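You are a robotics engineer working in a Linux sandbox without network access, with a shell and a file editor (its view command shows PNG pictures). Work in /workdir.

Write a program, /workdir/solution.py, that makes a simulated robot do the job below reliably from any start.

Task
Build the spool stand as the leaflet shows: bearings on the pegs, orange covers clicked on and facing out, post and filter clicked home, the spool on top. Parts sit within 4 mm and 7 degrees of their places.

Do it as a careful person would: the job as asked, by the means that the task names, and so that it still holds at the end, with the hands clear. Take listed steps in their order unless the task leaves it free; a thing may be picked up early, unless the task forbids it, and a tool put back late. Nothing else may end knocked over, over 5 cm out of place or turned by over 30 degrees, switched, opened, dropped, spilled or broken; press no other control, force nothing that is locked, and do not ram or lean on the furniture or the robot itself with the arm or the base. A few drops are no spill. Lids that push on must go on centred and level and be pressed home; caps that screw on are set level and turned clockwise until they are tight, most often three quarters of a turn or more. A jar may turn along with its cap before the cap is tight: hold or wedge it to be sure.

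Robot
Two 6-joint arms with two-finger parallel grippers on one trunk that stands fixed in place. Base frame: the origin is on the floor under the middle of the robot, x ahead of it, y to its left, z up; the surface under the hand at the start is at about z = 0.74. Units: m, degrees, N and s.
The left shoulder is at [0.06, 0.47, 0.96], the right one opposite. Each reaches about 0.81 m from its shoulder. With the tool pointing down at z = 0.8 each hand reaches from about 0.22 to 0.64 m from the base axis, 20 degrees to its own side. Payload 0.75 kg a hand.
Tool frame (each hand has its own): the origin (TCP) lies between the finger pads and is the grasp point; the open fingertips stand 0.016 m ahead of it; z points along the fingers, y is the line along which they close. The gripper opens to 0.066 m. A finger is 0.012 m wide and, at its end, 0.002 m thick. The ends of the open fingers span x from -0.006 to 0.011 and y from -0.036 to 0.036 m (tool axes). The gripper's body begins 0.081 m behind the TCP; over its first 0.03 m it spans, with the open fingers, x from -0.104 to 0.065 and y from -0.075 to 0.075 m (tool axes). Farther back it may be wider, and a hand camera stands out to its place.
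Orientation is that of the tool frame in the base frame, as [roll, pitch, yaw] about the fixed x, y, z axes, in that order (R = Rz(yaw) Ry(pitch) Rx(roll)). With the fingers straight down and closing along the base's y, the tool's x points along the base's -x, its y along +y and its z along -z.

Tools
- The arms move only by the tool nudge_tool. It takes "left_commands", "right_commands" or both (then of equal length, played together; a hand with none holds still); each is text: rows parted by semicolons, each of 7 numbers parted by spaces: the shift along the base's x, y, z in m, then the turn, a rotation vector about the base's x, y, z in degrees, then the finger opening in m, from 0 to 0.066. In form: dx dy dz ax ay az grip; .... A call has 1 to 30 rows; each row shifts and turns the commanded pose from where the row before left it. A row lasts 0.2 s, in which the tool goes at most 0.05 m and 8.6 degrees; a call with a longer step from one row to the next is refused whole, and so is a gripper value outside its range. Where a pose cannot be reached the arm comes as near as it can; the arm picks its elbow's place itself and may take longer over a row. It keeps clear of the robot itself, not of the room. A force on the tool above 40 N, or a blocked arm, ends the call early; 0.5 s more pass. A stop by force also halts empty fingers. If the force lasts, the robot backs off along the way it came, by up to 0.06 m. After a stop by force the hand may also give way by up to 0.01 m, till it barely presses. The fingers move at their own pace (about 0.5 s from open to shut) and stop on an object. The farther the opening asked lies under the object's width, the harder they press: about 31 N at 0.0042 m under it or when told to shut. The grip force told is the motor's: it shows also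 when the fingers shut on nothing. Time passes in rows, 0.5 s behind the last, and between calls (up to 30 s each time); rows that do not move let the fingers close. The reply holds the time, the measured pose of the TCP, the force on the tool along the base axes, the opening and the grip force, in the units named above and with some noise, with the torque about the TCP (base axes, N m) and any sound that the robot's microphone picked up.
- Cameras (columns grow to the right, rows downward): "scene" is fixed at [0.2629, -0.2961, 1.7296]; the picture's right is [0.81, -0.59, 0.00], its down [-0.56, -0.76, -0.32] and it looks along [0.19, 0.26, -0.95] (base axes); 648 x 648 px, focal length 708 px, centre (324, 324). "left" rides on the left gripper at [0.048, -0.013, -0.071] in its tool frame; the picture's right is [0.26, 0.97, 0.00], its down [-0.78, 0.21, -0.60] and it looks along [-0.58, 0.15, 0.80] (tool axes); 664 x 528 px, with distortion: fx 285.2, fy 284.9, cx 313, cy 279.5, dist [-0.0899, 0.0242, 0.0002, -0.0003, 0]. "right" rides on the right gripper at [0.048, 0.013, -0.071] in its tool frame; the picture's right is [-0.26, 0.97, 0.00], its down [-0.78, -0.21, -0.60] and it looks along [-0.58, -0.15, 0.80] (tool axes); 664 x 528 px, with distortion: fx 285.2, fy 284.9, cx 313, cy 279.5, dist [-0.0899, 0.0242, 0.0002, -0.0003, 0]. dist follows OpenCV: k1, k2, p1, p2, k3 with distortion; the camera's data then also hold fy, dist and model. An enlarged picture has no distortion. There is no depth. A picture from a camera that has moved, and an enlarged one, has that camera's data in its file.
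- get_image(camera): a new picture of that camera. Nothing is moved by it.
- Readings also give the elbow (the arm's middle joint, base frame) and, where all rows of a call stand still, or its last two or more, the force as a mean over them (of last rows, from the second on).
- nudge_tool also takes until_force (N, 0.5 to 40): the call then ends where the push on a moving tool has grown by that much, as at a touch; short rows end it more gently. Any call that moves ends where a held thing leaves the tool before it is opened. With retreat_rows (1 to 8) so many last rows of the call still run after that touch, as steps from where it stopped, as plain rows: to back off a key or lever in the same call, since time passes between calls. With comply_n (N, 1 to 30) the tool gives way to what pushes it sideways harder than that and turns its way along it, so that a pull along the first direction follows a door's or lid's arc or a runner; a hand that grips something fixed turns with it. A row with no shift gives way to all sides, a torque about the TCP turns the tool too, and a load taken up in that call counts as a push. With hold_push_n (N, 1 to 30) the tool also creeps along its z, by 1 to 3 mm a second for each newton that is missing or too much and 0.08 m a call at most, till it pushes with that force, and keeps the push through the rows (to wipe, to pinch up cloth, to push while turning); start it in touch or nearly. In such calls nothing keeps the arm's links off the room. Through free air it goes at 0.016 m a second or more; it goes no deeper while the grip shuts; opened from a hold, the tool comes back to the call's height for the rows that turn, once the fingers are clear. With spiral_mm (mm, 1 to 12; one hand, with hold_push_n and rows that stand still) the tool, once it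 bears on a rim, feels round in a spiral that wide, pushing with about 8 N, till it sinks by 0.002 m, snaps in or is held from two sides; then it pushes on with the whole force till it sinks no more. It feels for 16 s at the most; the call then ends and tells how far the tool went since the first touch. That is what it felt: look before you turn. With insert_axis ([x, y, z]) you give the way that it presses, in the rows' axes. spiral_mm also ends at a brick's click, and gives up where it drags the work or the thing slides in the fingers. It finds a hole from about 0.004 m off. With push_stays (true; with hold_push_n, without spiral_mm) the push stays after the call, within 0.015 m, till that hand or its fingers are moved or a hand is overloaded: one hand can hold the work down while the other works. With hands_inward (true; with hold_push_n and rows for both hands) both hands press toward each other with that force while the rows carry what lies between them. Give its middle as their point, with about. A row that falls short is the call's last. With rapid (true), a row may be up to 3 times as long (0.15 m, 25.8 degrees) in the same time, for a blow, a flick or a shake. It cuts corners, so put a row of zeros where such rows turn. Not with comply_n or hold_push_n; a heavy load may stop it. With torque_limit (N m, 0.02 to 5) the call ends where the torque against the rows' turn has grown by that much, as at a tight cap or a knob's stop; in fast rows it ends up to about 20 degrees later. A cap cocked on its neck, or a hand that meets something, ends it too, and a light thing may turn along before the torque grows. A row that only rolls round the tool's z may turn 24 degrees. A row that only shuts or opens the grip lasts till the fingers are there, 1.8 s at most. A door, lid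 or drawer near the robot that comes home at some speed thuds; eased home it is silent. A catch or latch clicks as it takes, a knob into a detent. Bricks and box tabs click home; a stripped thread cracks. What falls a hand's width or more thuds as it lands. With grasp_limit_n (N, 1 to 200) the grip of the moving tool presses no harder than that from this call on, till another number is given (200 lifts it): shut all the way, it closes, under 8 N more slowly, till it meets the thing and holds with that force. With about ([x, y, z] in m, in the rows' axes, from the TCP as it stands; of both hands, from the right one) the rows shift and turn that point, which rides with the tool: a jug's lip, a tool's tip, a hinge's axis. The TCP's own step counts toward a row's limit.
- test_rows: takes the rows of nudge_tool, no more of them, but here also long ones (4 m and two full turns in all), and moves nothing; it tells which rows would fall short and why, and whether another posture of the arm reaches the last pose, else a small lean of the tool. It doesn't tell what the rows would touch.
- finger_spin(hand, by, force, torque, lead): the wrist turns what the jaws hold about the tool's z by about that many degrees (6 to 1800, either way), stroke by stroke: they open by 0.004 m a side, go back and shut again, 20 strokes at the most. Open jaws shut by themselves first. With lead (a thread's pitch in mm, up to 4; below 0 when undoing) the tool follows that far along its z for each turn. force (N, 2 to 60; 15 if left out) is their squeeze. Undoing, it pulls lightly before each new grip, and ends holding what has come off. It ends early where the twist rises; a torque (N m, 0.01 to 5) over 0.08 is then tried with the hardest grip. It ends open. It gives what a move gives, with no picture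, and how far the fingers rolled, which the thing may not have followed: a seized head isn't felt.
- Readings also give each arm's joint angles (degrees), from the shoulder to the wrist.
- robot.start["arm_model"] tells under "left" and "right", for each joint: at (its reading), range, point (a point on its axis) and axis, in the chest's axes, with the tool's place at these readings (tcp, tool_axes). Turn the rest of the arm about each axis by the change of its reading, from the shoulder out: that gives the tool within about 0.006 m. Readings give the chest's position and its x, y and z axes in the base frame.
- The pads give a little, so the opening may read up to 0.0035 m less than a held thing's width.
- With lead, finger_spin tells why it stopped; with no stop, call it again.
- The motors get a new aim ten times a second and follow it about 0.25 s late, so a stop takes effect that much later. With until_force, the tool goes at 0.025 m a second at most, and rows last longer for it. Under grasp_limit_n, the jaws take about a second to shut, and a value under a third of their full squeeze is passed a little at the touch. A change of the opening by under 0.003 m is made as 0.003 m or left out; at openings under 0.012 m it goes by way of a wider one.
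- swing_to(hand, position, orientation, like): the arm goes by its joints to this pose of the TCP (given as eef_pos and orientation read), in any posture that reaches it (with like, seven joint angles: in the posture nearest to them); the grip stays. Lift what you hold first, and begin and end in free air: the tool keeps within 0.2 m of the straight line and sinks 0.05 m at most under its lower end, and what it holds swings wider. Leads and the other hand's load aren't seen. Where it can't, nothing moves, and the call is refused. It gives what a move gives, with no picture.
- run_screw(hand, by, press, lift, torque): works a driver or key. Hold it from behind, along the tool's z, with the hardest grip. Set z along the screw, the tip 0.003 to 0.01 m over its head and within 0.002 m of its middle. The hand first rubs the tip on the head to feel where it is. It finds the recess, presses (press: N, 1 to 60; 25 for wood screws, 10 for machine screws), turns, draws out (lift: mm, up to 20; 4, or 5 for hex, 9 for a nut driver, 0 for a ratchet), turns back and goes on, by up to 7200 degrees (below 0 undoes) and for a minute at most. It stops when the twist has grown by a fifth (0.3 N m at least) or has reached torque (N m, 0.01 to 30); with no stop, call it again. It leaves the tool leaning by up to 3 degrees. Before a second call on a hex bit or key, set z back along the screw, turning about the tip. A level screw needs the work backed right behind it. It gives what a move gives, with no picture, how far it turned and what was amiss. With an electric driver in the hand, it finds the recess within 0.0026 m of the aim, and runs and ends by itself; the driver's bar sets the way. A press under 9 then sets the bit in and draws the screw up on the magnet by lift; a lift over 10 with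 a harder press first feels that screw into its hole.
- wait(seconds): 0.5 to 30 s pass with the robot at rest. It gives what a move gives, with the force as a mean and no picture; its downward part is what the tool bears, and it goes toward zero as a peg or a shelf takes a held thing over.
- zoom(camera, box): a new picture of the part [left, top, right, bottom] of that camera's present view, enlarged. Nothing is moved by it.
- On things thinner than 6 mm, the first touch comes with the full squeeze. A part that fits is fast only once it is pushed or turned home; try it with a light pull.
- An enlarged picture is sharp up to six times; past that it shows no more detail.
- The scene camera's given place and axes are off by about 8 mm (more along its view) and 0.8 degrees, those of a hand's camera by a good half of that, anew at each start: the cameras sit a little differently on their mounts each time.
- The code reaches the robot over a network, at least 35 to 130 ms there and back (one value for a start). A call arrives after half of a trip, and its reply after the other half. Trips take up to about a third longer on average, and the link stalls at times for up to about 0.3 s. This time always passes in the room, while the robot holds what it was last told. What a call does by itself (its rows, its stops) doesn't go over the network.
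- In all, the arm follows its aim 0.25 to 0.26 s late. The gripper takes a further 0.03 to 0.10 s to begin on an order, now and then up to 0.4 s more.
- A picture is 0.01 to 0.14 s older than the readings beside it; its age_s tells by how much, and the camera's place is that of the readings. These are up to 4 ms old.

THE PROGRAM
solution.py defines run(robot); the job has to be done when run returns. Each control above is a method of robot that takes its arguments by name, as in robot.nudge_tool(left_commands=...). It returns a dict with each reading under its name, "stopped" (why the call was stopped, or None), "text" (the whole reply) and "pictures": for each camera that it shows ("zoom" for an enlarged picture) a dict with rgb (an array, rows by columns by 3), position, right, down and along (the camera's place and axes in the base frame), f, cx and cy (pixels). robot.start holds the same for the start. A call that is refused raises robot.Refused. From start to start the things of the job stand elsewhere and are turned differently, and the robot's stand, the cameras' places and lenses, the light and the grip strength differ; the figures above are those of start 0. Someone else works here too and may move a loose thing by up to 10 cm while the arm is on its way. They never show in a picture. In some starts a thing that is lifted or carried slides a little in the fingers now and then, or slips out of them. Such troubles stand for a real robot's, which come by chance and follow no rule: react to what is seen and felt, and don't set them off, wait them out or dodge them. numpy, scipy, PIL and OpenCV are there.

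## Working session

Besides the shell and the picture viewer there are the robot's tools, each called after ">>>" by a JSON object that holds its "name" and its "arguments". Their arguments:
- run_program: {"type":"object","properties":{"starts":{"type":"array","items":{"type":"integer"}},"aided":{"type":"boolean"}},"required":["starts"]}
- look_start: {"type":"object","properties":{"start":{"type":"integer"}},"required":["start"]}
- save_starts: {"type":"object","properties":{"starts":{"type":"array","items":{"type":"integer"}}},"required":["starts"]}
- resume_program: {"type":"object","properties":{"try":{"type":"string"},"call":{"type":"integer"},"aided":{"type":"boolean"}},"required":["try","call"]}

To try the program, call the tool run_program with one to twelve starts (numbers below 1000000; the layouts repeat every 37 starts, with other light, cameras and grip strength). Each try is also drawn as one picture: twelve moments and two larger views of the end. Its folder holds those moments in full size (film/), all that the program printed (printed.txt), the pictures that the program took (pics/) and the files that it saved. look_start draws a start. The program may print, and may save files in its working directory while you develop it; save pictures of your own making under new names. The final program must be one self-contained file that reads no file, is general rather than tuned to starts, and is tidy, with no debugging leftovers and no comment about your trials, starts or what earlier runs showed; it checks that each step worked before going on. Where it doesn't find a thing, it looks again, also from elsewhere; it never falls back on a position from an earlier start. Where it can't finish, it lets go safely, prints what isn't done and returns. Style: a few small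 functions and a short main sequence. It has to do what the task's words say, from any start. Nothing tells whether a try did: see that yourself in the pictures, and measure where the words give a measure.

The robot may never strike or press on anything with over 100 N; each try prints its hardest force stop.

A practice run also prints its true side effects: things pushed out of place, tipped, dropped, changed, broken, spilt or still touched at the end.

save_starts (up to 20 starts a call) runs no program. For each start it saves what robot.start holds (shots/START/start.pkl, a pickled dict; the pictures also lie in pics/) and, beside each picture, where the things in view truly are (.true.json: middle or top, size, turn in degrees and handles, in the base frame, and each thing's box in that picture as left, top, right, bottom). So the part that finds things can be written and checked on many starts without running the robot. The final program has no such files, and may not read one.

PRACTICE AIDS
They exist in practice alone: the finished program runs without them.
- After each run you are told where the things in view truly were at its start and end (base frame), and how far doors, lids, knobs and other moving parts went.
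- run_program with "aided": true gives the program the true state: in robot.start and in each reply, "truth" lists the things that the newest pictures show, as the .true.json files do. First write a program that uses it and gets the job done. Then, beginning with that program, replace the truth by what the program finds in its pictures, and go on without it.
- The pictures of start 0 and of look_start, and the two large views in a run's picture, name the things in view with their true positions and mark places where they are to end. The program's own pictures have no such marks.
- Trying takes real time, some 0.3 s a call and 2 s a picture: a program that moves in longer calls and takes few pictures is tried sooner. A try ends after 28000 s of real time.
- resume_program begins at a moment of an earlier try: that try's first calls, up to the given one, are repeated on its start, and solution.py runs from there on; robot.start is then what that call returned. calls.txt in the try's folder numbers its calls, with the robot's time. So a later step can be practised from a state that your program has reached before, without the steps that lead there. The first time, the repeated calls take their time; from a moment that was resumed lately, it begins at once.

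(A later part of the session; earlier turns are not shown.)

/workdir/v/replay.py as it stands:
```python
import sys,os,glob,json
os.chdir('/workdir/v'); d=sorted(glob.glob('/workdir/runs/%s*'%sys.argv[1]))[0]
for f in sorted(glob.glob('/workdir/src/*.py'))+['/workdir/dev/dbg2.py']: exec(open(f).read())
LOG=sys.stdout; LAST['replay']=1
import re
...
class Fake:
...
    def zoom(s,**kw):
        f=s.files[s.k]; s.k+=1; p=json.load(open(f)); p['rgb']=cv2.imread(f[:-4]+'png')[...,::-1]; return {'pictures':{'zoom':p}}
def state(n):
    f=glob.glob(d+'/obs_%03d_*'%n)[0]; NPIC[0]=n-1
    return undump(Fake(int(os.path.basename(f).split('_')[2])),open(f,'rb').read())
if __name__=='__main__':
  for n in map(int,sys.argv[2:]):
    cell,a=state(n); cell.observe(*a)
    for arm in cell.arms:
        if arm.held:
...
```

```bash
cd /workdir && cat src/h_arm.py src/i_cell.py
```

```text
# -------------------------------------------------------------------- arms

# How far each joint's aim has to lead it before it moves, and how far a move of it then scatters.
PLAY = np.array([0.15, 0.8, 0.4, 0.16, 0.18, 0.12])
SCATTER = np.array([0.1, 0.13, 0.2, 0.13, 0.2, 0.2])


class Arm:
    """One arm with its gripper and camera. Poses and joint angles are the true ones, as far as known."""

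    def __init__(self, cell, name, side):
        self.cell, self.name, self.side = cell, name, side
        self.offsets = self.usual_offsets = np.zeros(6)
        self.held = self.grasp = self.table_colour = None
        self.opening, self.doubt = 66, 1.0
        self.read(cell.robot.start)
        self.aim = self.reading - sag(side, self.q)
        self.lens = {key: value for key, value in cell.robot.start['pictures'][name].items() if key != 'rgb'}
        self.mount = inv(self.pose) @ facing(self.lens['along'], self.lens['down'], 1000 * self.lens['position'])

    def read(self, reply):
        axes = Rotation.from_euler('xyz', reply[self.name + '_orientation'], degrees=True).as_matrix()
        self.reading = backward(self.side, pose(1000 * np.array(reply[self.name + '_eef_pos']), axes))
        self.width, self.force = 1000 * reply[self.name + '_width'], np.array(reply[self.name + '_ft_force'])
        if self.held:
            self.held.pose = self.pose @ inv(self.grasp.tool)

    @property
    def q(self):
        return self.reading + self.offsets

    @property
    def pose(self):
        return forward(self.side, self.q)

    @property
    def other(self):
        return next(arm for arm in self.cell.arms if arm is not self)

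    def correct(self, seen):
        """Take over the tool's pose as it was seen; that holds till the arm travels on."""
        self.offsets, self.doubt = backward(self.side, seen) - self.reading, 0.25
        if self.held:
            self.grasp = self.grasp.slipped(inv(self.held.pose) @ self.pose)

    def bodies(self, q=None):
        """Hand, forearm and what is held, now or at other joint angles."""
        chain = links(self.side, self.q if q is None else q)
        load = [Body(self.held.shape, chain[-1] @ inv(self.grasp.tool))] if self.held else []
        return [*hand(chain[-1], self.width), Body(WRIST, chain[3]), *load]

    def send(self, aims, rest=1):
        """Lead the motors' aim through these joint angles; gives the last reply."""
        rows = []
        for aim in aims:
            for q in np.linspace(self.aim, aim, int(abs(aim - self.aim).max() / 4) + 2)[1:]:
                step = gap(forward(self.side, self.aim), forward(self.side, q))
                parts = int(max(norm(step[:3]) / 45, norm(step[3:]) / 8)) + 1
                rows += [step / parts] * parts
                self.aim = q
        rows = [' '.join(f'{v:.6f}' for v in (*row[:3] / 1000, *row[3:], self.opening / 1000)) for row in rows + [np.zeros(6)] * rest]
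        for k in range(0, len(rows), 30):
            reply = self.cell.robot.nudge_tool(**{self.name + '_commands': ';'.join(rows[k:k + 30])})
            for arm in self.cell.arms:
                arm.read(reply)
            self.cell.snaps += any(sound in reply['text'] for sound in ('snap', 'click'))
            if reply['stopped']:
                self.aim = self.reading - sag(self.side, self.q)
                raise Trouble(f'the {self.name} arm was stopped: {reply["stopped"]}')
        if self.held and abs(self.width + 1 - self.grasp.width) > 4:
            raise Trouble(f'the {self.held.shape.name} has slipped in the {self.name} hand')
        return reply

    def follow(self, stops, learn=1.0):
        """Go through these joint angles, leading each joint by its play, and learn from the miss."""
        aims, q = [], self.q
        for stop in stops:
            lead = PLAY * np.sign(np.round(stop - q, 2))
            aims += [q + lead, stop + lead]
            q = stop
        reply = self.send([aim - self.offsets - sag(self.side, aim) for aim in aims])
        self.aim = self.aim + learn * (lead != 0) * np.clip(self.q - q, -3, 3)
        return reply

    def slide(self, goal, learn=0.6):
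        """Take the tool to a pose on a straight line."""
        start, step = self.pose, gap(self.pose, goal)
        n = int(max(norm(step[:3]) / 30, norm(step[3:]) / 10)) + 1
        return self.follow([backward(self.side, moved(start, step * (k + 1) / n)) for k in range(n)], learn)

    def settle(self, goal, tolerance, tries=8, spot=SAME, weights=np.diag([1, 1, 1, 0.6, 0.6, 0.6])):
        """Bring a spot that rides with the tool close to a pose, each time with as few joints as will do."""
        for _ in range(tries):
            miss = weights @ gap(self.pose @ spot, goal)
            if norm(miss) < tolerance:
                return True
            J = weights @ np.array([gap(self.pose @ spot, forward(self.side, self.q + 0.01 * e) @ spot) for e in np.eye(6)]).T / 0.01
            options = []
            for used in itertools.product((0, 1), repeat=6):
                step = np.linalg.solve((J * used).T @ (J * used) + 0.05 * np.eye(6), (J * used).T @ miss)
                options.append((norm(miss - J @ step) ** 2 + norm(J * used * SCATTER) ** 2, step))
            self.follow([self.q + min(options[1:], key=lambda o: o[0])[1]], 0.4)
        return norm(weights @ gap(self.pose @ spot, goal)) < tolerance

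    def travel(self, goal):
        """Take the tool to a pose through free air, over what is in the way."""
        obstacles = self.cell.obstacles(self.held) + self.other.bodies()
        ends = self.q, backward(self.side, goal)
        margin = min(25, *(free - 0.3 * abs(free) - 1 for q in ends for free in [room(self.bodies(q), obstacles, 40)]))
        for first, second in sorted(itertools.product([0, 40, 90, 160, 240], repeat=2), key=sum):
            raised = [np.clip(backward(self.side, pose(lift * Z) @ T), *LIMITS.T) for lift, T in ((first, self.pose), (second, goal)) if lift]
            stops = [ends[0], *raised, ends[1]]
            path = np.vstack([np.linspace(a, b, int(norm((b - a) * [1, 1, 1, 0.4, 0.4, 0.25]) / 1.5) + 2) for a, b in zip(stops, stops[1:])])
            if all(room(self.bodies(q), obstacles, 30) >= margin for q in np.r_[path[3::7], path]):
                self.offsets, self.doubt = self.usual_offsets, 1.0
                return self.follow(stops[1:])
        raise Trouble(f'the {self.name} arm has no free way')

    def grip(self, opening):
        self.opening = opening
        return self.send([], rest=3)

    def picture(self, points=None):
        """An undistorted picture, enlarged on some points."""
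        frame = [0, 0, 664, 528]
        if points is not None:
            local = apply(inv(self.pose @ self.mount), points)
            rays = np.clip(local[:, :2] / np.maximum(local[:, 2:], 10), -1.3, 1.3)
            r2 = (rays ** 2).sum(1, keepdims=True)
            pixels = self.lens['f'] * rays * (1 + self.lens['dist'][0] * r2 + self.lens['dist'][1] * r2 ** 2)
            middle = np.clip((pixels.min(0) + pixels.max(0)) / 2 + [self.lens['cx'], self.lens['cy']], 40, [624, 488])
            half = np.maximum(np.ptp(pixels, axis=0) / 2 + 4, 55)
            frame = np.clip(np.r_[middle - half, middle + half], 0, frame[2:] * 2).astype(int).tolist()
        return self.cell.robot.zoom(camera=self.name, box=frame)['pictures']['zoom']

    def learn_camera(self, pictures):
        """Learn the camera's tint from the table, and its true place from the open fingers."""
        self.table_colour = np.median(np.vstack([picture['rgb'][20:200].reshape(-1, 3) for picture in pictures[:2]]), 0)
        views = [View(picture, self.table_colour, self.mount, inv(self.mount), fingers(66)) for picture in pictures]
        own = Body(fingers(round(self.width)), SAME)
        own.pose = pose(align(views[0], [own], 14)[1])
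        fit(views, [own], [Group([own], SAME, [6, 6, 6, 0.4, 0.4, 0.4])], 6)
        self.mount = inv(own.pose) @ self.mount

    def view(self, picture, reading):
        at = forward(self.side, reading + self.offsets) @ self.mount
        view = View(picture, self.table_colour, at, self.mount, fingers(round(self.width)))
        view.arm, view.reading = self, reading
        return view

    def look(self, points=None):
        return self.view(self.picture(points), self.reading)


# -------------------------------------------------------------------- cell

STOCK = {BASE: 1, SPOOL: 1, LEAFLET: 1, RACK: 1, FRAME: 2, COVER: 2, FILTER: 1, BEARING: 4, POST: 1}
CARRIERS = {SPOOL: CHOCK, HELD_POST: HOLDER}
POSTS = [(330, 130, 1020), (420, 110, 980, 30), (400, 320, 1060, 30), (310, 340, 1000)]
FAR_POSTS = [(280, 200, 960, -10), (380, 0, 1000, 10), (520, 220, 1000, 20), (450, 520, 1020, 20)]
SLIPS = [[0, 0, shift, 0, swing, 0] for shift, swing in [(0, 0), (0, -8), (0, 8), (0, -16), (0, 16), (-4, 0), (4, 0)]]


def looking_down(side, x, y, z, pitch=3):
    return pose([x, -side * y, z]) @ turn(-pitch * Y) @ facing(-Z, Y)


def around(body, margin):
    return apply(body.pose, box(*zip(body.shape.low - margin, body.shape.high + margin)))


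class Cell:
    """The robot and what it knows of the things on the table."""

    def __init__(self, robot):
        self.robot = robot
        self.arms = [Arm(self, 'left', -1), Arm(self, 'right', 1)]
        self.things, self.fixed, self.snaps = [], [STAND], 0
        self.base = Seat(BASE, None, SAME)
        self.seats = leaflet_steps(self.base)

    def arm(self, side):
        return self.arms[side > 0]

    def obstacles(self, *apart_from):
        return [body for body in self.things + self.fixed if body not in apart_from]

    def stand(self):
        """The base and all that is on it."""
        return [seat.part for seat in [self.base, *self.seats] if seat.part]

    def park(self, arm):
        spot = looking_down(arm.side, 290, 400, 1040)
        if norm(gap(arm.pose, spot)) > 15:
            arm.opening = arm.opening if arm.held else 66
            arm.travel(spot)

    def look_round(self, arm, posts):
        """Views of the table from one hand; the first ones also show its camera's tint and true place."""
        shots = []
        for post in posts:
            arm.travel(looking_down(arm.side, *post))
            shots.append((arm.picture(), arm.reading))
        if arm.table_colour is None:
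            arm.learn_camera([picture for picture, _ in shots])
        self.park(arm)
        return [arm.view(picture, reading) for picture, reading in shots]

    def survey(self, farther=False):
        """Look over the whole table and bring the list of things up to date."""
        for arm in self.arms:
            self.park(arm)
        views = [view for arm in self.arms for view in self.look_round(arm, POSTS + FAR_POSTS * farther)]
        calibrate(self.arms, views, 0.1 if self.things else 1)
        if self.base.part:
            self.follow_stand(views)
        for body in self.loose(*STOCK):
            if confirm(views, body, self.obstacles(body)) < 0.45:
                self.things.remove(body)
        for usual, (kind, count) in itertools.product((True, False), STOCK.items()):
            if missing := count - sum(body.shape is kind for body in self.things):
                self.search(views, kind, missing, usual)
        self.base.part = self.base.part or next(iter(self.loose(BASE)), None)
        if self.fixed == [STAND] and self.loose(COVER) and self.loose(FRAME):
            leftmost = max(body.middle[1] for body in self.things if body.shape is not LEAFLET)
            self.fixed.append(Body(NEIGHBOUR, pose((leftmost + 110) * Y)))

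    def follow_stand(self, views):
        """Find the base again, and see whether the last part put on it is still there."""
        base, *parts = self.stand()
        before = base.pose
        if confirm(views, base, self.obstacles(base)) < 0.45:
            base.pose = next((body.pose for share, body in find(views, BASE, BASE.rests, self.fixed) if share > 0.4), before)
        shift_all(parts, base.pose @ inv(before))

    def search(self, views, kind, count, usual):
        """Note things of a kind that lie in the usual way, or else in any way on the table or on the base."""
        if usual:
            kind = HELD_POST if kind is POST else kind
        rests = kind.rests[:1] if usual else [pose(height * Z) @ rest for rest in kind.rests for height in (0, 15)]
        for share, body in find(views, kind, rests, [body for body in self.obstacles() if body.shape is not CARRIERS.get(kind)])[:count]:
            if share > 0.4:
                self.note(body, usual)

    def note(self, body, usual):
        if usual and body.shape in CARRIERS:
            carrier = CARRIERS[body.shape]
            at = body.pose if carrier is HOLDER else facing(Z, body.pose[:3, 2], [*body.pose[:2, 3], TABLE])
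            self.things = [thing for thing in self.things if thing.shape is not carrier] + [Body(carrier, at)]
        self.things.append(Body(POST, body.pose @ pose(5.5 * Z)) if body.shape is HELD_POST else body)

    def loose(self, *kinds):
        taken = self.stand() + [arm.held for arm in self.arms]
        return [body for body in self.things if body.shape in kinds and body not in taken]

    def observe(self, eyes, groups, points, reach):
        """Look at some points with one or both hands, and correct the groups, the hands and what they hold."""
        views = [arm.look(points) for arm in eyes]
        tips = [Body(view.fingers, arm.pose) for arm, view in zip(eyes, views)]
        loads = [arm.held for arm in eyes if arm.held]
        bodies = [*dict.fromkeys(body for group in groups for body in group.members), *loads]
        others = self.obstacles(*bodies) + tips + [Body(PALM, arm.pose) for arm in self.arms]
        for arm, view, tip in zip(eyes, views, tips):
            if arm.held:
                arm.held.pose = arm.pose @ inv(arm.grasp.squared())
                groups = [*groups, Group([arm.held], arm.pose @ PADS, [2, 0.3, 2, 0.7, 6, 0.7])]
                best_fit(view, arm.held, groups[-1], SLIPS, 4, others)
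        for arm, view, tip in zip(eyes, views, tips):
            own = [body for body in (view, tip, arm.held) if body]
            groups = [*groups, Group(own, arm.pose, arm.doubt * np.array([5, 5, 5, 2, 2, 2]))]
            groups[-1].shift(-align(view, [body for body in bodies if body not in own], reach, bodies + others)[1])
        edges = fit(views, bodies + tips * (reach < 5), groups, min(reach, 5), others)
        for arm, tip in zip(eyes, tips):
            arm.correct(tip.pose)
        return edges
```

```bash
cd /workdir && cat src/j_skills.py src/k_main.py
```

```text
# ------------------------------------------------------------------ skills

def check_hold(arm):
    """Look how the part really sits in the fingers."""
    if support(arm.cell.observe([arm], [], around(arm.held, 8), 2), arm.held) < 0.35:
        raise Trouble(f'the {arm.held.shape.name} sits askew in the {arm.name} hand')


def withdraw(arm, opening):
    """Open the fingers and take them straight back."""
    arm.held = None
    arm.grip(min(66, opening))
    arm.slide(backed(arm.pose, 45))


def take(arm, part, grasp, look):
    """Bring the open fingers round a part by sight, and shut them."""
    arm.opening = grasp.opening
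    arm.travel(backed(grasp.on(part), 50))
    for distance, reach in ((22, 18), (0, 5), (0, 2)):
        if support(look(reach), part) < 0.35:
            raise Trouble(f'the {part.shape.name} is not where it was')
        if norm(gap(arm.pose, backed(grasp.on(part), distance))[:3]) > 4:
            arm.slide(backed(grasp.on(part), distance))
        arm.settle(backed(grasp.on(part), distance), 1.2, 3)
    arm.grip(0)
    if abs(arm.width + 1 - grasp.width) > 3:
        raise Trouble(f'the grip on the {part.shape.name} missed')
    arm.held, arm.grasp = part, Grasp(grasp.tool, grasp.width)


def pick(arm, part, grasp):
    cell = arm.cell
    cell.park(arm.other)
    take(arm, part, grasp, lambda reach: cell.observe(
        [arm], [Group([part], pose(part.middle), [6, 6, 0.5, 0.5, 0.5, 6])], around(part, reach + 3), reach))
    arm.slide(pose(20 * Z) @ arm.pose)
    arm.slide(pose(35 * Z) @ arm.pose)
    check_hold(arm)


def hand_over(giver, grasp):
    cell, taker, part = giver.cell, giver.other, giver.held
    cell.park(taker)
    giver.travel(meeting(part.shape, giver.side, giver.grasp, grasp, cell.obstacles(part))[1] @ giver.grasp.tool)
    take(taker, part, grasp, lambda reach: cell.observe([taker, giver], [], around(part, reach + 15), reach))
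    withdraw(giver, giver.grasp.opening)
    cell.park(giver)
    check_hold(taker)


def set_down(arm):
    """Put the held part on a free spot of the table, as nearly at rest as the grasp allows."""
    part, own, options = arm.held, inv(arm.grasp.tool), []
    for x, y, pitch, yaw in itertools.product(range(300, 560, 40), range(-420, 300, 40), (-45, -20, 0, 20, 45), (-45, 0, 45)):
        T = pose([x, y, 0]) @ turn(yaw * Z) @ turn(pitch * Y) @ facing(-Z, Y)
        lowest = min(apply(body.pose, body.shape.corners)[:, 2].min() for body in [Body(part.shape, T @ own), *hand(T, 66)])
        T = pose((TABLE + 2 - lowest) * Z) @ T
        tilt = min(angle((T @ own @ twin)[2, :3], rest[2, :3]) for rest in part.shape.rests[:2] for twin in part.shape.twins[:2])
        options.append((posture(arm.side, T) + tilt / 15, T))
    spot = choose(cheapest(options, lambda T: crowding(clearance(
        [Body(part.shape, T @ own), *hand(T, 66)], arm.cell.obstacles(part), 45) / 3 - 2), 1), f'set the {part.shape.name} down')
    arm.cell.park(arm.other)
    arm.travel(pose(45 * Z) @ spot)
    arm.slide(spot)
    withdraw(arm, arm.grasp.opening)


def fetch(cell, seat):
    """Get a part into a hand, in a grasp that suits its seat; gives that hand."""
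    if not any(arm.held for arm in cell.arms):
        holds = {part: {side: picks(side, part, cell.obstacles(part)) for side in (1, -1)} for part in cell.loose(seat.kind)}
        costs = [(own[0][0], part) for part in holds for own in holds[part].values() if own]
        part = choose(sorted(costs, key=lambda o: o[0]), f'pick up a {seat.kind.name}')
        side, grasp, _ = choose([route(holds[part], seat, cell.obstacles(part))], f'bring the {seat.kind.name} to its seat')
        pick(cell.arm(side), part, grasp)
    for _ in range(5):
        arm = next(arm for arm in cell.arms if arm.held)
        *_, then = choose([route({arm.side: [(0, arm.grasp)]}, seat, cell.obstacles(arm.held))], f'turn the {seat.kind.name}')
        if then is None:
            return arm
        hand_over(arm, then)
    raise Trouble(f'no grasp of the {seat.kind.name} suits its seat')


def watch(arm, seat):
    """Take the free hand's camera to where it sees a seat well, and from another side than the working hand's."""
    cell, worker = arm.cell, arm.other
    ready = Body(seat.kind, seat.goal(seat.depth + 2))
    tool = ready.pose @ worker.grasp.tool
    working = [body for T in (tool, backed(tool, 60), seat.goal() @ worker.grasp.tool) for body in hand(T, worker.width)]
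    middle, others = seat.goal(seat.depth / 2)[:3, 3], cell.obstacles(worker.held, seat.on.part)
    own_ray = unit(middle - (tool @ worker.mount)[:3, 3])
    options = []
    for heading, slope, distance in itertools.product(range(0, 360, 15), (15, 27, 40), (210, 280, 360, 450)):
        ray = (turn(heading * Z) @ turn(slope * Y))[:3, 0]
        T = facing(ray, -Z, middle - distance * ray) @ turn(15 * arm.side * Z) @ inv(arm.mount)
        options.append((strain(arm.side, T) + 3 * (ray @ own_ray) ** 2 + distance / 200, T))

    def extra_cost(T):
        return 8 * hidden(ready, (T @ arm.mount)[:3, 3], others + working[:2]) + crowding(room(hand(T, 66), others + working, 50) - 35)
    arm.opening = 66
    arm.travel(choose(cheapest(options, extra_cost, 1), f'watch the {seat.kind.name}'))


def loose_stand(cell, spread=4):
    """The ways in which the stand and the parts on it may have moved."""
    groups = [Group(cell.stand(), cell.base.part.pose, [spread, spread, 0, 0, 0, spread / 2])]
    for seat in cell.seats:
        if seat.part:
            groups.append(Group([seat.part, *(s.part for s in cell.seats if s.on is seat and s.part)], seat.part.pose, seat.play))
    return groups


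def sight_stand(arm, spread, points, reach):
    """Look with one hand at where the stand is."""
    cell = arm.cell
    if support(cell.observe([arm], loose_stand(cell, spread), points, reach), cell.base.part) < 0.3:
        raise Trouble('the base is not where it was')


def offer(arm, seat):
    """Bring the held part close in front of its seat, with the other hand watching."""
    cell, part = arm.cell, arm.held
    twins = [(0, arm.grasp.twin(twin)) for twin in part.shape.twins]
    arm.grasp = choose(placings(arm.side, twins, seat, cell.obstacles(part), 1), f'offer the {part.shape.name}')
    part.pose = arm.pose @ inv(arm.grasp.tool)
    cell.park(arm.other)
    arm.travel(pose(45 * Z) @ seat.goal(seat.depth + 8) @ arm.grasp.tool)
    sight_stand(arm, 8, None, 20)
    watch(arm.other, seat)
    arm.slide(seat.goal(seat.depth + 6) @ arm.grasp.tool)
    sight_stand(arm.other, 0.5, around(cell.base.part, 10), 16)


def gauge(arm, seat, part, reach):
    """Look with both hands at how a part stands to its seat; gives how far it is out and aside."""
    points = np.r_[around(part, reach + 4), around(Body(seat.kind, seat.goal()), reach + 12)]
    if support(arm.cell.observe([arm, arm.other], loose_stand(arm.cell), points, reach), part) < 0.3:
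        raise Trouble(f'the {seat.kind.name} is not where it should be')
    return seat.miss(part)


def aim_at(arm, seat, out, tolerance, tries):
    lever = max(0.4, np.radians(seat.kind.radius))
    way = seat.on.part.pose[:3, 2]
    weights = np.diag([1, 1, 1, lever, lever, lever])
    weights[:3, :3] -= 0.5 * np.outer(way, way)
    arm.settle(seat.goal(out), tolerance, tries, inv(arm.grasp.tool), weights)


def start_in(arm, seat):
    """Line the held part up with its seat and feed it in by small steps, till the cameras show that it stays in."""
    inside = 0
    for step in range(24):
        out, aside = gauge(arm, seat, arm.held, 3 if step else 4)
        inside = inside + 1 if out < seat.bite and aside < 1.6 else 0
        if inside == 2:
            return
        if out > seat.depth + 4.5 or aside > 3:
            arm.slide(seat.goal(seat.depth + 3) @ arm.grasp.tool)
            aim_at(arm, seat, seat.depth + 3, 1, 4)
        elif out > seat.depth + 2 or aside > 1.6:
            aim_at(arm, seat, seat.depth + 0.5, 0.7, 6)
        else:
            aim_at(arm, seat, out - 2.5, 0.8, 2)
    raise Trouble(f'the {seat.kind.name} does not go in')


def press(arm, seat):
    """Push the held part down, harder and harder, till it snaps in."""
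    snaps = arm.cell.snaps
    for out in range(6, -25, -4):
        arm.slide(seat.goal(out) @ arm.grasp.tool, 0)
        gauge(arm, seat, arm.held, 3)
        if arm.cell.snaps > snaps:
            return
    raise Trouble(f'the {seat.kind.name} does not snap in')


def place(arm, seat):
    """Put the held part into its seat and let go of it."""
    part = arm.held
    offer(arm, seat)
    try:
        start_in(arm, seat)
        if seat.kind in (POST, FILTER):
            press(arm, seat)
        elif seat.kind in (FRAME, SPOOL):
            for out in (seat.bite / 2, -2):
                arm.slide(seat.goal(out) @ arm.grasp.tool, 0)
    except Trouble:
        arm.slide(seat.goal(seat.depth + 8) @ arm.grasp.tool)
        raise
    arm.slide(arm.pose, 0)
    seat.part = part
    withdraw(arm, arm.grasp.width + 8)


def check_seated(arm, seat):
    """Make sure that a part that was let go is in its seat; if not, it counts as loose again."""
    try:
        out, aside = gauge(arm, seat, seat.part, 4)
        if out > seat.stop + 3 or aside > 3:
            raise Trouble(f'the {seat.kind.name} has not stayed in its seat')
    except Trouble:
        seat.part = None
        raise


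def pinches(cell, seat, x, places):
    """Pinch a frame together with the part on its peg at x, at each (aside, deep) in turn; gives the widths.

    The stand is too light to push against, so the force has to stay between the fingers.
    """
    frame, part = seat.on.part, seat.part
    options = [(posture(arm.side, frame.pose @ tips @ inv(PADS)), (arm, tips))
               for arm in cell.arms for swing in range(-60, 61, 15) for sign in (1, -1)
               for tips in [pose(x * X) @ turn(swing * Z) @ facing(-Y, sign * Z)]]
    arm, tips = choose(cheapest(options, lambda o: access(
        o[0].side, frame.pose @ o[1] @ inv(PADS), 40, cell.obstacles(*cell.stand())), 1), f'pinch the {seat.kind.name}')
    cell.park(arm.other)
    thick = apply(inv(frame.pose) @ part.pose, part.shape.corners)[:, 2].max()
    arm.opening = thick + 12

    def tool(aside, deep):
        return frame.pose @ pose((thick / 2 - 1) * Z) @ tips @ pose([aside - 3.6, 0, deep - 16])
    arm.travel(tool(0, -42))
    sight_stand(arm, 4, around(frame, 30), 12)
    arm.slide(tool(0, -18))
    for aside, deep in places:
        sight_stand(arm, 4, around(frame, 15), 4)
        arm.slide(tool(aside, -7))
        arm.slide(tool(aside, deep))
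        arm.settle(tool(aside, deep), 1, 3)
        arm.grip(0)
        thick = arm.width + 1
        arm.grip(thick + 13)
        arm.slide(backed(arm.pose, 7 + deep))
        yield arm, thick


def squeeze_bearing(cell, seat):
    """Pinch a bearing flush with its peg's tip, then walk it home with pinches left and right of the peg."""
    for arm, thick in pinches(cell, seat, seat.at[0, 3], [(0, 4)] + [(10.5, 0), (-10.5, 0)] * 5):
        seat.part.pose = seat.goal(max(0, thick - 14.2))
        if thick < 14.8:
            break
    arm.slide(backed(arm.pose, 40))
    if thick < 11:
        seat.part = None
    if not 11 < thick < 16:
        raise Trouble('the bearing is not home on its peg')


def squeeze_cover(cell, seat):
    """Pinch a cover at each peg."""
    for x in (-40, 40):
        for arm, thick in pinches(cell, seat, x, [(0, 4), (0, 0), (0, 8)]):
            if thick < 25.1:
                break
        arm.slide(backed(arm.pose, 40))
    if thick < 22:
        seat.part = None
    if not 22 < thick < 25.1:
        raise Trouble('the cover has not snapped on')
    seat.part.pose = seat.goal()


# -------------------------------------------------------------------- main

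def mount(cell, seat):
    """Do what is left to do for one seat."""
    if not seat.part:
        arm = fetch(cell, seat)
        place(arm, seat)
        check_seated(arm, seat)
    if seat.kind is BEARING:
        squeeze_bearing(cell, seat)
    if seat.kind is COVER:
        squeeze_cover(cell, seat)
    seat.done = True


def free_hands(cell, keep):
    """Take the hands clear after a trouble; a part stays in a hand only if it is to be kept and sits well."""
    for arm in sorted(cell.arms, key=lambda arm: bool(arm.held)):
        with contextlib.suppress(Trouble):
            arm.grip(arm.opening)
        if not arm.held or arm.width < 3 or arm.other.held:
            withdraw(arm, arm.width + 12 if arm.opening == 0 else arm.opening)
            continue
        arm.grasp.width = arm.width + 1
        arm.slide(pose(40 * Z) @ arm.pose)
        with contextlib.suppress(Trouble):
            if keep:
                check_hold(arm)
                continue
        set_down(arm)


def persist(cell, step, *subjects, tries=8):
    """Try a step till it works, with a fresh look over the table after each failure."""
    for attempt in range(tries):
        try:
            if attempt:
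                free_hands(cell, keep=attempt % 3)
                cell.survey(farther=attempt % 2 == 0)
            step(cell, *subjects)
            return True
        except (Trouble, cell.robot.Refused) as trouble:
            print(f'Trying again: {trouble}.')
    return False


def find_base(cell):
    if not cell.things:
        cell.survey()
    if not cell.base.part:
        raise Trouble('the base is not in sight')


def run(robot):
    cell = Cell(robot)
    if persist(cell, find_base, tries=3):
        all(persist(cell, mount, seat) for seat in cell.seats if not seat.done)
    with contextlib.suppress(Trouble, robot.Refused):
        if any(arm.held for arm in cell.arms):
            free_hands(cell, keep=False)
        for arm in cell.arms:
            cell.park(arm)
    left = [seat.kind.name for seat in cell.seats if not seat.done]
    print(f'Not done: {", ".join(left)}.' if left else 'The spool stand is built.')
```

```bash
cd /workdir && cat dev/dbg2.py mk.sh lg.sh sh.py; cat v/resur.py; ls v dev runs
```

```text
# ---- development harness
import pickle, io, time, base64, traceback, sys
np.set_printoptions(suppress=True, precision=1, linewidth=220)
LOG = open('log.txt', 'w'); T0 = time.process_time(); NPIC = [0]; G = globals(); LAST = {}
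def log(*a): print('%4d %5.0f' % (LAST.get('n', 0), time.process_time() - T0), *a, file=LOG, flush=True)
class Proxy:
    def __init__(s, r): s.r = r; s.start = r.start; s.Refused = r.Refused
    def __getattr__(s, k):
        def f(**kw):
            rep = getattr(s.r, k)(**kw); LAST['n'] = LAST.get('n', 0) + 1
            if k == 'zoom': LAST['zoom'] = LAST.get('zoom', 0) + 1
            if 'truth' in rep and k in ('zoom', 'get_image'): LAST['truth'] = rep['truth']
            if k not in ('zoom', 'get_image'):
                for l in rep['text'].split('\n'):
                    if not l.startswith(('t:', 'left_', 'right_', 'chest', 'left joints', 'right joints', 'left joint', 'right joint')) and l.strip(): log('   >', l[:200])
            return rep
        return f
def overlay(view, edges):
    im = np.ascontiguousarray((np.clip(view.rgb * .62, 0, 1) ** .7 * 255).astype(np.uint8))
    for e in edges:
        if e.view is not view or not e.count: continue
        world, off, w, _ = e.match(0.3)
        for u, k in zip(view.project(world)[0], w):
            cv2.circle(im, tuple(int(round(a * 16)) for a in np.clip(u, -999, 9999)), 14, (255, 0, 255) if k > .4 else (0, 0, 255), -1, cv2.LINE_AA, 4)
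    return im
def show(edges, groups, what):
    NPIC[0] += 1; name = 'f%03d' % NPIC[0]; views = list(dict.fromkeys(e.view for e in edges))[:2]
    if views:
        ims = [overlay(v, edges) for v in views]; h = max(i.shape[0] for i in ims)
        cv2.imwrite(name + '.jpg', np.hstack([np.pad(i, ((0, h - len(i)), (0, 0), (0, 0))) for i in ims])[..., ::-1], [1, 88])
    log('  fit', name, what, ' '.join('%s %.2f' % (getattr(b.shape, 'name', 'fing')[:3], support(edges, b)) for b in dict.fromkeys(e.body for e in edges)),
        *['%s%s' % ('+'.join(getattr(m, 'arm', None) and m.arm.name[0].upper() or getattr(m.shape, 'name', 'f')[:3] for m in g.members[:1]), str(g.total).replace('  ', ' ')) for g in groups if abs(g.total).max() > .8])
_fit = fit
def fit(views, bodies, groups, reach, others=()):
    edges = _fit(views, bodies, groups, reach, others); caller = sys._getframe(1).f_code.co_name
    if caller in ('observe', 'learn_camera'): show(edges, groups, '')
    return edges
_observe = Cell.observe
def observe(cell, *a):
    if not LAST.get('replay'): dump((cell, a), 'obs_%03d_%d_%d.pkl' % (NPIC[0] + 1, LAST.get('zoom', 0), LAST['n']))
    r = _observe(cell, *a)
    if 'truth' in LAST: pickle.dump((LAST['truth'], [(e.side, e.reading, e.offsets, e.usual_offsets) for e in a[0]], cell.base.part.pose), open('true_%03d.pkl' % NPIC[0], 'wb'))
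    return r
Cell.observe = observe
MOVES = open('moves.txt', 'w'); _send = Arm.send
def send(s, aims, *a, **k):
    before = s.reading; r = _send(s, aims, *a, **k)
    print(s.side, int(bool(s.held) and s.held.shape is SPOOL), *np.r_[before, s.aim, s.reading, s.force].round(3), file=MOVES, flush=True); return r
Arm.send = send
def wrap(owner, name, after=None):
    f = getattr(owner, name) if owner else G[name]
    def g(*a, **k):
        r = f(*a, **k)
        after(r, *a)
        return r
    setattr(owner, name, g) if owner else G.__setitem__(name, g)
wrap(Arm, 'travel', lambda r, s, goal: log(' travel', s.name, goal[:3, 3], 'miss', gap(goal, s.pose), 'q', s.q.round()))
wrap(Arm, 'slide', lambda r, s, goal, *a: log(' slide', s.name, goal[:3, 3], 'miss', gap(goal, s.pose), 'F', s.force))
wrap(Arm, 'settle', lambda r, s, goal, tol, tries=8, spot=SAME, *a: log(' settle', s.name, r, 'miss', gap(goal, s.pose @ spot), 'F', s.force))
wrap(Arm, 'grip', lambda r, s, o: log(' grip', s.name, o, '%.1f' % s.width, 'F', s.force))
def gdesc(g): return 'None' if g is None else 'at %s z %s y %s w %.0f tw %s' % (g.tool[:3, 3], g.tool[:3, 2], g.tool[:3, 1], g.width, g.twist)
wrap(None, 'route', lambda r, h, seat, *a: log('route', seat.kind.name, '%.1f' % r[0], *([r[1][0], gdesc(r[1][1]), '=>', gdesc(r[1][2])] if r[1] else [])))
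wrap(None, 'check_hold', lambda r, arm: log('  hold', arm.name, gdesc(arm.grasp)))
wrap(None, 'calibrate', lambda r, arms, v, d: log('offsets', *[a.offsets for a in arms]))
wrap(None, 'gauge', lambda r, arm, seat, part, reach: log('MISS', gap(seat.at, inv(seat.on.part.pose) @ part.pose), 'tilt %.0f %.0f' % (angle(part.pose[:3, 2], Z), angle(seat.on.part.pose[:3, 2], Z))))
def idx(seat): return CELL[0].seats.index(seat)
CELL = []
wrap(None, 'fetch', lambda r, cell, seat: save(cell, 'held%d' % idx(seat)))
wrap(None, 'start_in', lambda r, arm, seat: save(arm.cell, 'in%d' % idx(seat)))
wrap(None, 'mount', lambda r, cell, seat: (log('DONE', idx(seat), seat.kind.name), save(cell, 'done%d' % idx(seat))))
def after_survey(r, cell, *a):
    log('SURVEY', *['%s%s' % (b.shape.name[:4], b.middle.round()) for b in cell.things if b not in cell.stand()[1:]]); save(cell, 'survey')
wrap(Cell, 'survey', after_survey)
wrap(None, 'find', lambda r, views, kind, rests, known: log('  find', kind.name, len(rests), *['%.2f%s' % (s, b.middle.round()) for s, b in r[:6]]))
wrap(None, 'set_down', lambda r, arm: log('SET DOWN', arm.name))
_calibrate = calibrate
def calibrate(arms, views, doubt):
    if not LAST.get('replay'): dump((arms[0].cell, [(v.arm.side, v.reading) for v in views]), 'sur_%d_%d.pkl' % (LAST['zoom'] - len(views), LAST['n']))
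    return _calibrate(arms, views, doubt)
def _init(s, m): Exception.__init__(s, m); log('TROUBLE', m, '<', sys._getframe(1).f_code.co_name, '<', sys._getframe(2).f_code.co_name); tru()
Trouble.__init__ = _init
_Cell = Cell.__init__
def _cell(s, robot):
    if STATE: s.__dict__.update(load(robot).__dict__); [setattr(a, 'cell', s) for a in s.arms]
    else: _Cell(s, robot)
    CELL.append(s)
Cell.__init__ = _cell
experiment = run
def tru(names=None):
    for t in LAST.get('truth', []):
        if names is None or any(n in t['name'] for n in names): log('   T', t['name'], np.array(t['centre']) * 1e3, t.get('yaw'), t.get('tilt'), t.get('foot_top_z'))
class Pk(pickle.Pickler):
    def persistent_id(s, o):
        if isinstance(o, Proxy): return 'ROBOT'
        if isinstance(o, (Shape, type)) or o is STAND: return next((k for k, v in G.items() if v is o), None)
def dump(what, name):
    b = io.BytesIO(); Pk(b).dump(what); open(name, 'wb').write(b.getvalue())
def save(cell, tag): dump(cell, 'state_%s_%d.pkl' % (tag, LAST['n']))
def undump(robot, data):
    class Up(pickle.Unpickler):
        def persistent_load(s, k): return robot if k == 'ROBOT' else G[k]
    return Up(io.BytesIO(data)).load()
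def load(robot):
    cell = undump(robot, base64.b64decode(STATE)); LAST['n'] = STATE_N
    if isinstance(cell, tuple): cell = cell[0]
    cell.__dict__.setdefault('snaps', 0)
    for a in cell.arms:
        if not hasattr(a, 'doubt'): a.doubt, a.usual_offsets, a.aim = 1., a.offsets, a.aim - a.sag - sag(a.side, a.q)
    for a, b in zip(cell.seats, leaflet_steps(cell.base)): a.__dict__.update({k: v for k, v in b.__dict__.items() if k not in ('on', 'part', 'done')}, done=a.__dict__.get('done', bool(a.part)))
    return cell
def run(robot):
    robot = Proxy(robot)
    try: experiment(robot)
    except Exception: log(traceback.format_exc()); print(traceback.format_exc()[-300:])
def snap(cell, points, names=None):
    ims = [overlay(a.look(points), []) for a in cell.arms]; tru(names); h = max(i.shape[0] for i in ims)
    NPIC[0] += 1; log('  snap f%03d' % NPIC[0])
    cv2.imwrite('f%03d.jpg' % NPIC[0], np.hstack([np.pad(i, ((0, h - len(i)), (0, 0), (0, 0))) for i in ims])[..., ::-1], [1, 88])
#!/bin/bash
# mk.sh experiment.py [state.pkl]
cd /workdir; cat src/*.py dev/dbg2.py dev/$1 > solution.py
if [ -n "$2" ]; then python3 - "$2" >> solution.py <<'EOP'
import sys,base64
print('\nSTATE=%r\nSTATE_N=%s'%(base64.b64encode(open(sys.argv[1],'rb').read()).decode(),sys.argv[1][:-4].split('_')[-1]))
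EOP
else echo -e "\nSTATE=None" >> solution.py; fi
python3 -c "import ast;ast.parse(open('solution.py').read())"
#!/bin/bash
# lg.sh RUN[_startS] [from] [to] [all]: condensed log
f=$(ls -d /workdir/runs/$1*|head -1)/log.txt
if [ -n "$4" ]; then pat="joints allow"; else pat="joints allow\|settle\|  fit\|slide\|travel\|  hold\|   T \|  find"; fi
grep -v "$pat" $f | awk -v a=${2:-0} -v b=${3:-99999} '($1+0>=a && $1+0<=b) || $1+0==0' | sed 's/  */ /g' | cut -c1-${W:-170}
import sys,glob,cv2,numpy as np
d='v' if sys.argv[1]=='v' else sorted(glob.glob('runs/%s*'%sys.argv[1]))[0]; ims=[cv2.imread('%s/f%03d.jpg'%(d,int(k))) for k in sys.argv[3:]]; H=int(sys.argv[2])
ims=[cv2.resize(i,None,fx=H/len(i),fy=H/len(i),interpolation=cv2.INTER_AREA) for i in ims]
rows=[[]]
for i,k in zip(ims,sys.argv[3:]):
    cv2.putText(i,k,(4,16),0,.55,(0,255,255),2)
    if rows[-1] and sum(a.shape[1] for a in rows[-1])+i.shape[1]>1500: rows.append([])
    rows[-1].append(i[:H] if len(i)>=H else np.pad(i,((0,H-len(i)),(0,0),(0,0))))
rows=[np.hstack(r) for r in rows]; W=max(r.shape[1] for r in rows)
cv2.imwrite('v/a.png',np.vstack([np.pad(r,((0,0),(0,W-r.shape[1]),(0,0))) for r in rows]))
# resur.py RUN k : replay the k-th survey of a run
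import sys
sys.argv, args = sys.argv[:2], sys.argv[2:]
exec(open('/workdir/v/replay.py').read().replace("__name__=='__main__'", 'False'))
def survey_state(k):
    f = sorted(glob.glob(d + '/sur_*'), key=lambda f: int(f.split('_')[-1][:-4]))[k]
    fake = Fake(int(os.path.basename(f).split('_')[1])); cell, reads = undump(fake, open(f, 'rb').read())
    views = [cell.arm(s).view(fake.zoom()['pictures']['zoom'], r) for s, r in reads]
    return cell, views
wrap(None, 'confirm', lambda r, views, body, *a: sys._getframe(2).f_code.co_name in ('survey', 'follow_stand') and log('confirm', body.shape.name, '%.2f' % r, body.middle))
def redo(k):
    cell, views = survey_state(k); cell.park = lambda arm: None
    cell.look_round = lambda arm, posts: [v for v in views if v.arm is arm]
    cell.survey(); return cell, views
if args and args[0].isdigit():
    for k in args:
        cell, views = redo(int(k))
        for n, v in enumerate(views): cv2.imwrite('f%03d.jpg' % n, overlay(v, [Edges(v, b, cell.things).scan(2) for b in cell.things if Edges(v, b, cell.things).count])[..., ::-1])
dev:
a_geom.py
b_models.py
basic.py
c_vision.py
dbg.py
dbg2.py
e0.py
e1.py
e2.py
e3.py
e4.py
e5.py
e6.py
e7.py
e8.py
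e9.py
kin.py
param.py
t1.py
t2.py
t3.py
t_simple.py
t_util.py

runs:
002_start0
003_start0
004_start0
004_start11
004_start18
005_start0
006_start11
007_start11
008_start11
009_start11
010_start11
010_start3
011_start0
011_start1
011_start11
011_start13
011_start16
011_start19
011_start2
011_start3
011_start4
011_start5
011_start7
011_start9
012_start11
013_start11
014_start11
015_start11
016_start11
017_start11
018_start11
019_start11
020_start11
021_start11
022_start11
023_start11
024_start11
025_start11

v:
a.png
cal.pkl
cal.py
cal2.py
cal3.py
cal4.pkl
cal4.py
cal5.py
cal6.py
cal7.py
cal8.py
det.py
det2.pkl
det2.py
dims.py
doe.py
f.py
fing.pkl
fing.py
fing2.py
fr.py
fr2.py
g.py
g2.py
h.py
k.py
lay.py
lay2.py
lay3.py
leaf.png
leaf.py
log.txt
moves.txt
plan.py
plan2.py
plan3.py
pose0.pkl
pose1.pkl
pose11.pkl
pose13.pkl
pose16.pkl
pose19.pkl
pose2.pkl
pose3.pkl
pose4.pkl
pose5.pkl
pose7.pkl
pose9.pkl
q.py
replay.py
resur.py
s1.py
s2.py
s3.py
s4.py
s5.py
sag.py
stiff.py
sur.py
```

```bash
cd /workdir && export OMP_NUM_THREADS=1 OPENBLAS_NUM_THREADS=1; cat v/replay.py; time python3 v/resur.py 025 0 > /tmp/o.txt 2>&1; tail -5 /tmp/o.txt; cat v/log.txt | cut -c1-200; python3 sh.py v 370 0 1 2 3 4 5 6 7
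```

```text
import sys,os,glob,json
os.chdir('/workdir/v'); d=sorted(glob.glob('/workdir/runs/%s*'%sys.argv[1]))[0]
for f in sorted(glob.glob('/workdir/src/*.py'))+['/workdir/dev/dbg2.py']: exec(open(f).read())
LOG=sys.stdout; LAST['replay']=1
import re
LAST['n']=0; m=re.search(r'STATE_N=(\d+)',open(d+'/solution.py').read()); OFF=int(bool(m) and open(d+'/calls.txt').read().split('\n')[int(m[1])-1].endswith('zoom'))
class Fake:
    def __init__(s,k): s.k=k+OFF; s.files=sorted(glob.glob(d+'/pics/*_zoom.json'),key=lambda f:int(os.path.basename(f).split('_')[0]))
    def zoom(s,**kw):
        f=s.files[s.k]; s.k+=1; p=json.load(open(f)); p['rgb']=cv2.imread(f[:-4]+'png')[...,::-1]; return {'pictures':{'zoom':p}}
def state(n):
    f=glob.glob(d+'/obs_%03d_*'%n)[0]; NPIC[0]=n-1
    return undump(Fake(int(os.path.basename(f).split('_')[2])),open(f,'rb').read())
if __name__=='__main__':
  for n in map(int,sys.argv[2:]):
    cell,a=state(n); cell.observe(*a)
    for arm in cell.arms:
        if arm.held:
            log('hold',gdesc(arm.grasp)); seat=next(s for s in cell.seats if not s.part); log('MISS',gap(seat.at, inv(seat.on.part.pose) @ arm.held.pose))
  File "<string>", line 55, in g
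  File "<string>", line 73, in after_survey
  File "<string>", line 99, in save
  File "<string>", line 98, in dump
AttributeError: Can't get local object 'redo.<locals>.<lambda>'
real	0m52.353s
user	0m52.002s
sys	0m0.400s
[ WARN:0@0.006] global loadsave.cpp:275 findDecoder imread_('v/f000.jpg'): can't open/read file: check file path/integrity
[ WARN:0@0.006] global loadsave.cpp:275 findDecoder imread_('v/f001.jpg'): can't open/read file: check file path/integrity
[ WARN:0@0.006] global loadsave.cpp:275 findDecoder imread_('v/f002.jpg'): can't open/read file: check file path/integrity
[ WARN:0@0.006] global loadsave.cpp:275 findDecoder imread_('v/f003.jpg'): can't open/read file: check file path/integrity
[ WARN:0@0.006] global loadsave.cpp:275 findDecoder imread_('v/f004.jpg'): can't open/read file: check file path/integrity
[ WARN:0@0.006] global loadsave.cpp:275 findDecoder imread_('v/f005.jpg'): can't open/read file: check file path/integrity
[ WARN:0@0.006] global loadsave.cpp:275 findDecoder imread_('v/f006.jpg'): can't open/read file: check file path/integrity
[ WARN:0@0.006] global loadsave.cpp:275 findDecoder imread_('v/f007.jpg'): can't open/read file: check file path/integrity
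Traceback (most recent call last):
  File "/workdir/sh.py", line 3, in <module>
    ims=[cv2.resize(i,None,fx=H/len(i),fy=H/len(i),interpolation=cv2.INTER_AREA) for i in ims]
                                ~~~^^^
TypeError: object of type 'NoneType' has no len()
```

View /workdir/start0/pics/000_scene.png

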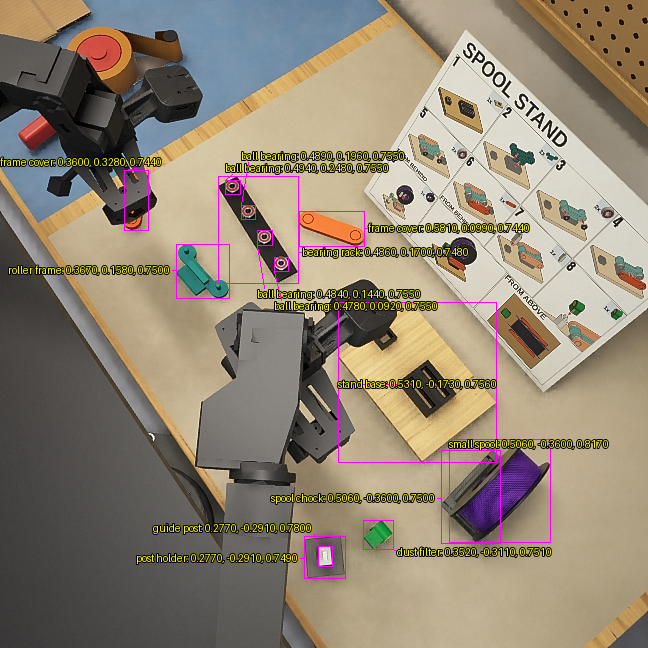

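```bash
cd /workdir && export OMP_NUM_THREADS=1 OPENBLAS_NUM_THREADS=1; sed -i 's/^def survey_state(k):/def save(*a): pass\ndef survey_state(k):/' v/resur.py; time python3 v/resur.py 025 0 > /tmp/o.txt 2>&1; cat /tmp/o.txt | cut -c1-200; python3 sh.py v 370 0 1 2 3 4 5 6 7
```

```text
   0    10 offsets [-0.7  0.  -0.5  0.9 -0.2  1.5] [-2.2 -0.1 -0.3  4.1  0.4  1.9]
   0    10 confirm base 0.44 [ 392.5 -139.5  759. ]
   0    14   find base 1 0.43[ 392. -140.  759.] 0.09[ 688. -294.  764.] 0.09[ 686. -238.  757.]
   0    14 confirm spool 0.45 [ 476.8 -327.9  817.8]
   0    15 confirm leaflet 0.41 [ 775.3 -109.3  873.3]
   0    15 confirm rack 0.73 [499.2 148.9 747.1]
   0    15 confirm cover 0.28 [ 364.9 -170.7  795.9]
   0    15 confirm filter 0.52 [ 404.6 -253.8  753.7]
   0    15 confirm post 0.35 [ 308.6 -272.4  780.8]
   0    18   find leaflet 1 0.39[ 774. -109.  874.] 0.24[1007. -212.  873.]
   0    19   find cover 1 0.21[ 215. -659.  744.]
   0    25   find post in its holder 1 0.39[ 307. -276.  778.] 0.30[ 688. -154.  779.] 0.25[ 710. -293.  777.] 0.22[ 691. -190.  776.] 0.21[ 724. -216.  777.] 0.20[ 776. -327.  776.]
   0    31   find leaflet 2 0.39[ 764. -112.  878.] 0.34[ 775. -103.  869.] 0.33[ 736. -168.  892.] 0.24[1007. -212.  873.] 0.22[607. 173. 886.]
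   0    34   find cover 6 0.60[ 354. -171.  772.] 0.27[ 215. -659.  744.] 0.26[ 216. -646.  759.]
   0    52   find post 4 0.35[ 673. -215.  772.] 0.32[ 672. -233.  773.] 0.27[ 704. -251.  748.] 0.27[ 692. -220.  759.] 0.26[ 684. -239.  763.] 0.26[ 286. -278.  766.]
   0    52 SURVEY base[ 392. -140.  759.] spoo[ 477. -328.  818.] choc[ 476. -328.  750.] rack[499. 149. 747.] filt[ 405. -254.  754.] hold[ 307. -276.  748.] cove[ 354. -171.  772.]
real	0m52.708s
user	0m52.387s
sys	0m0.372s
```

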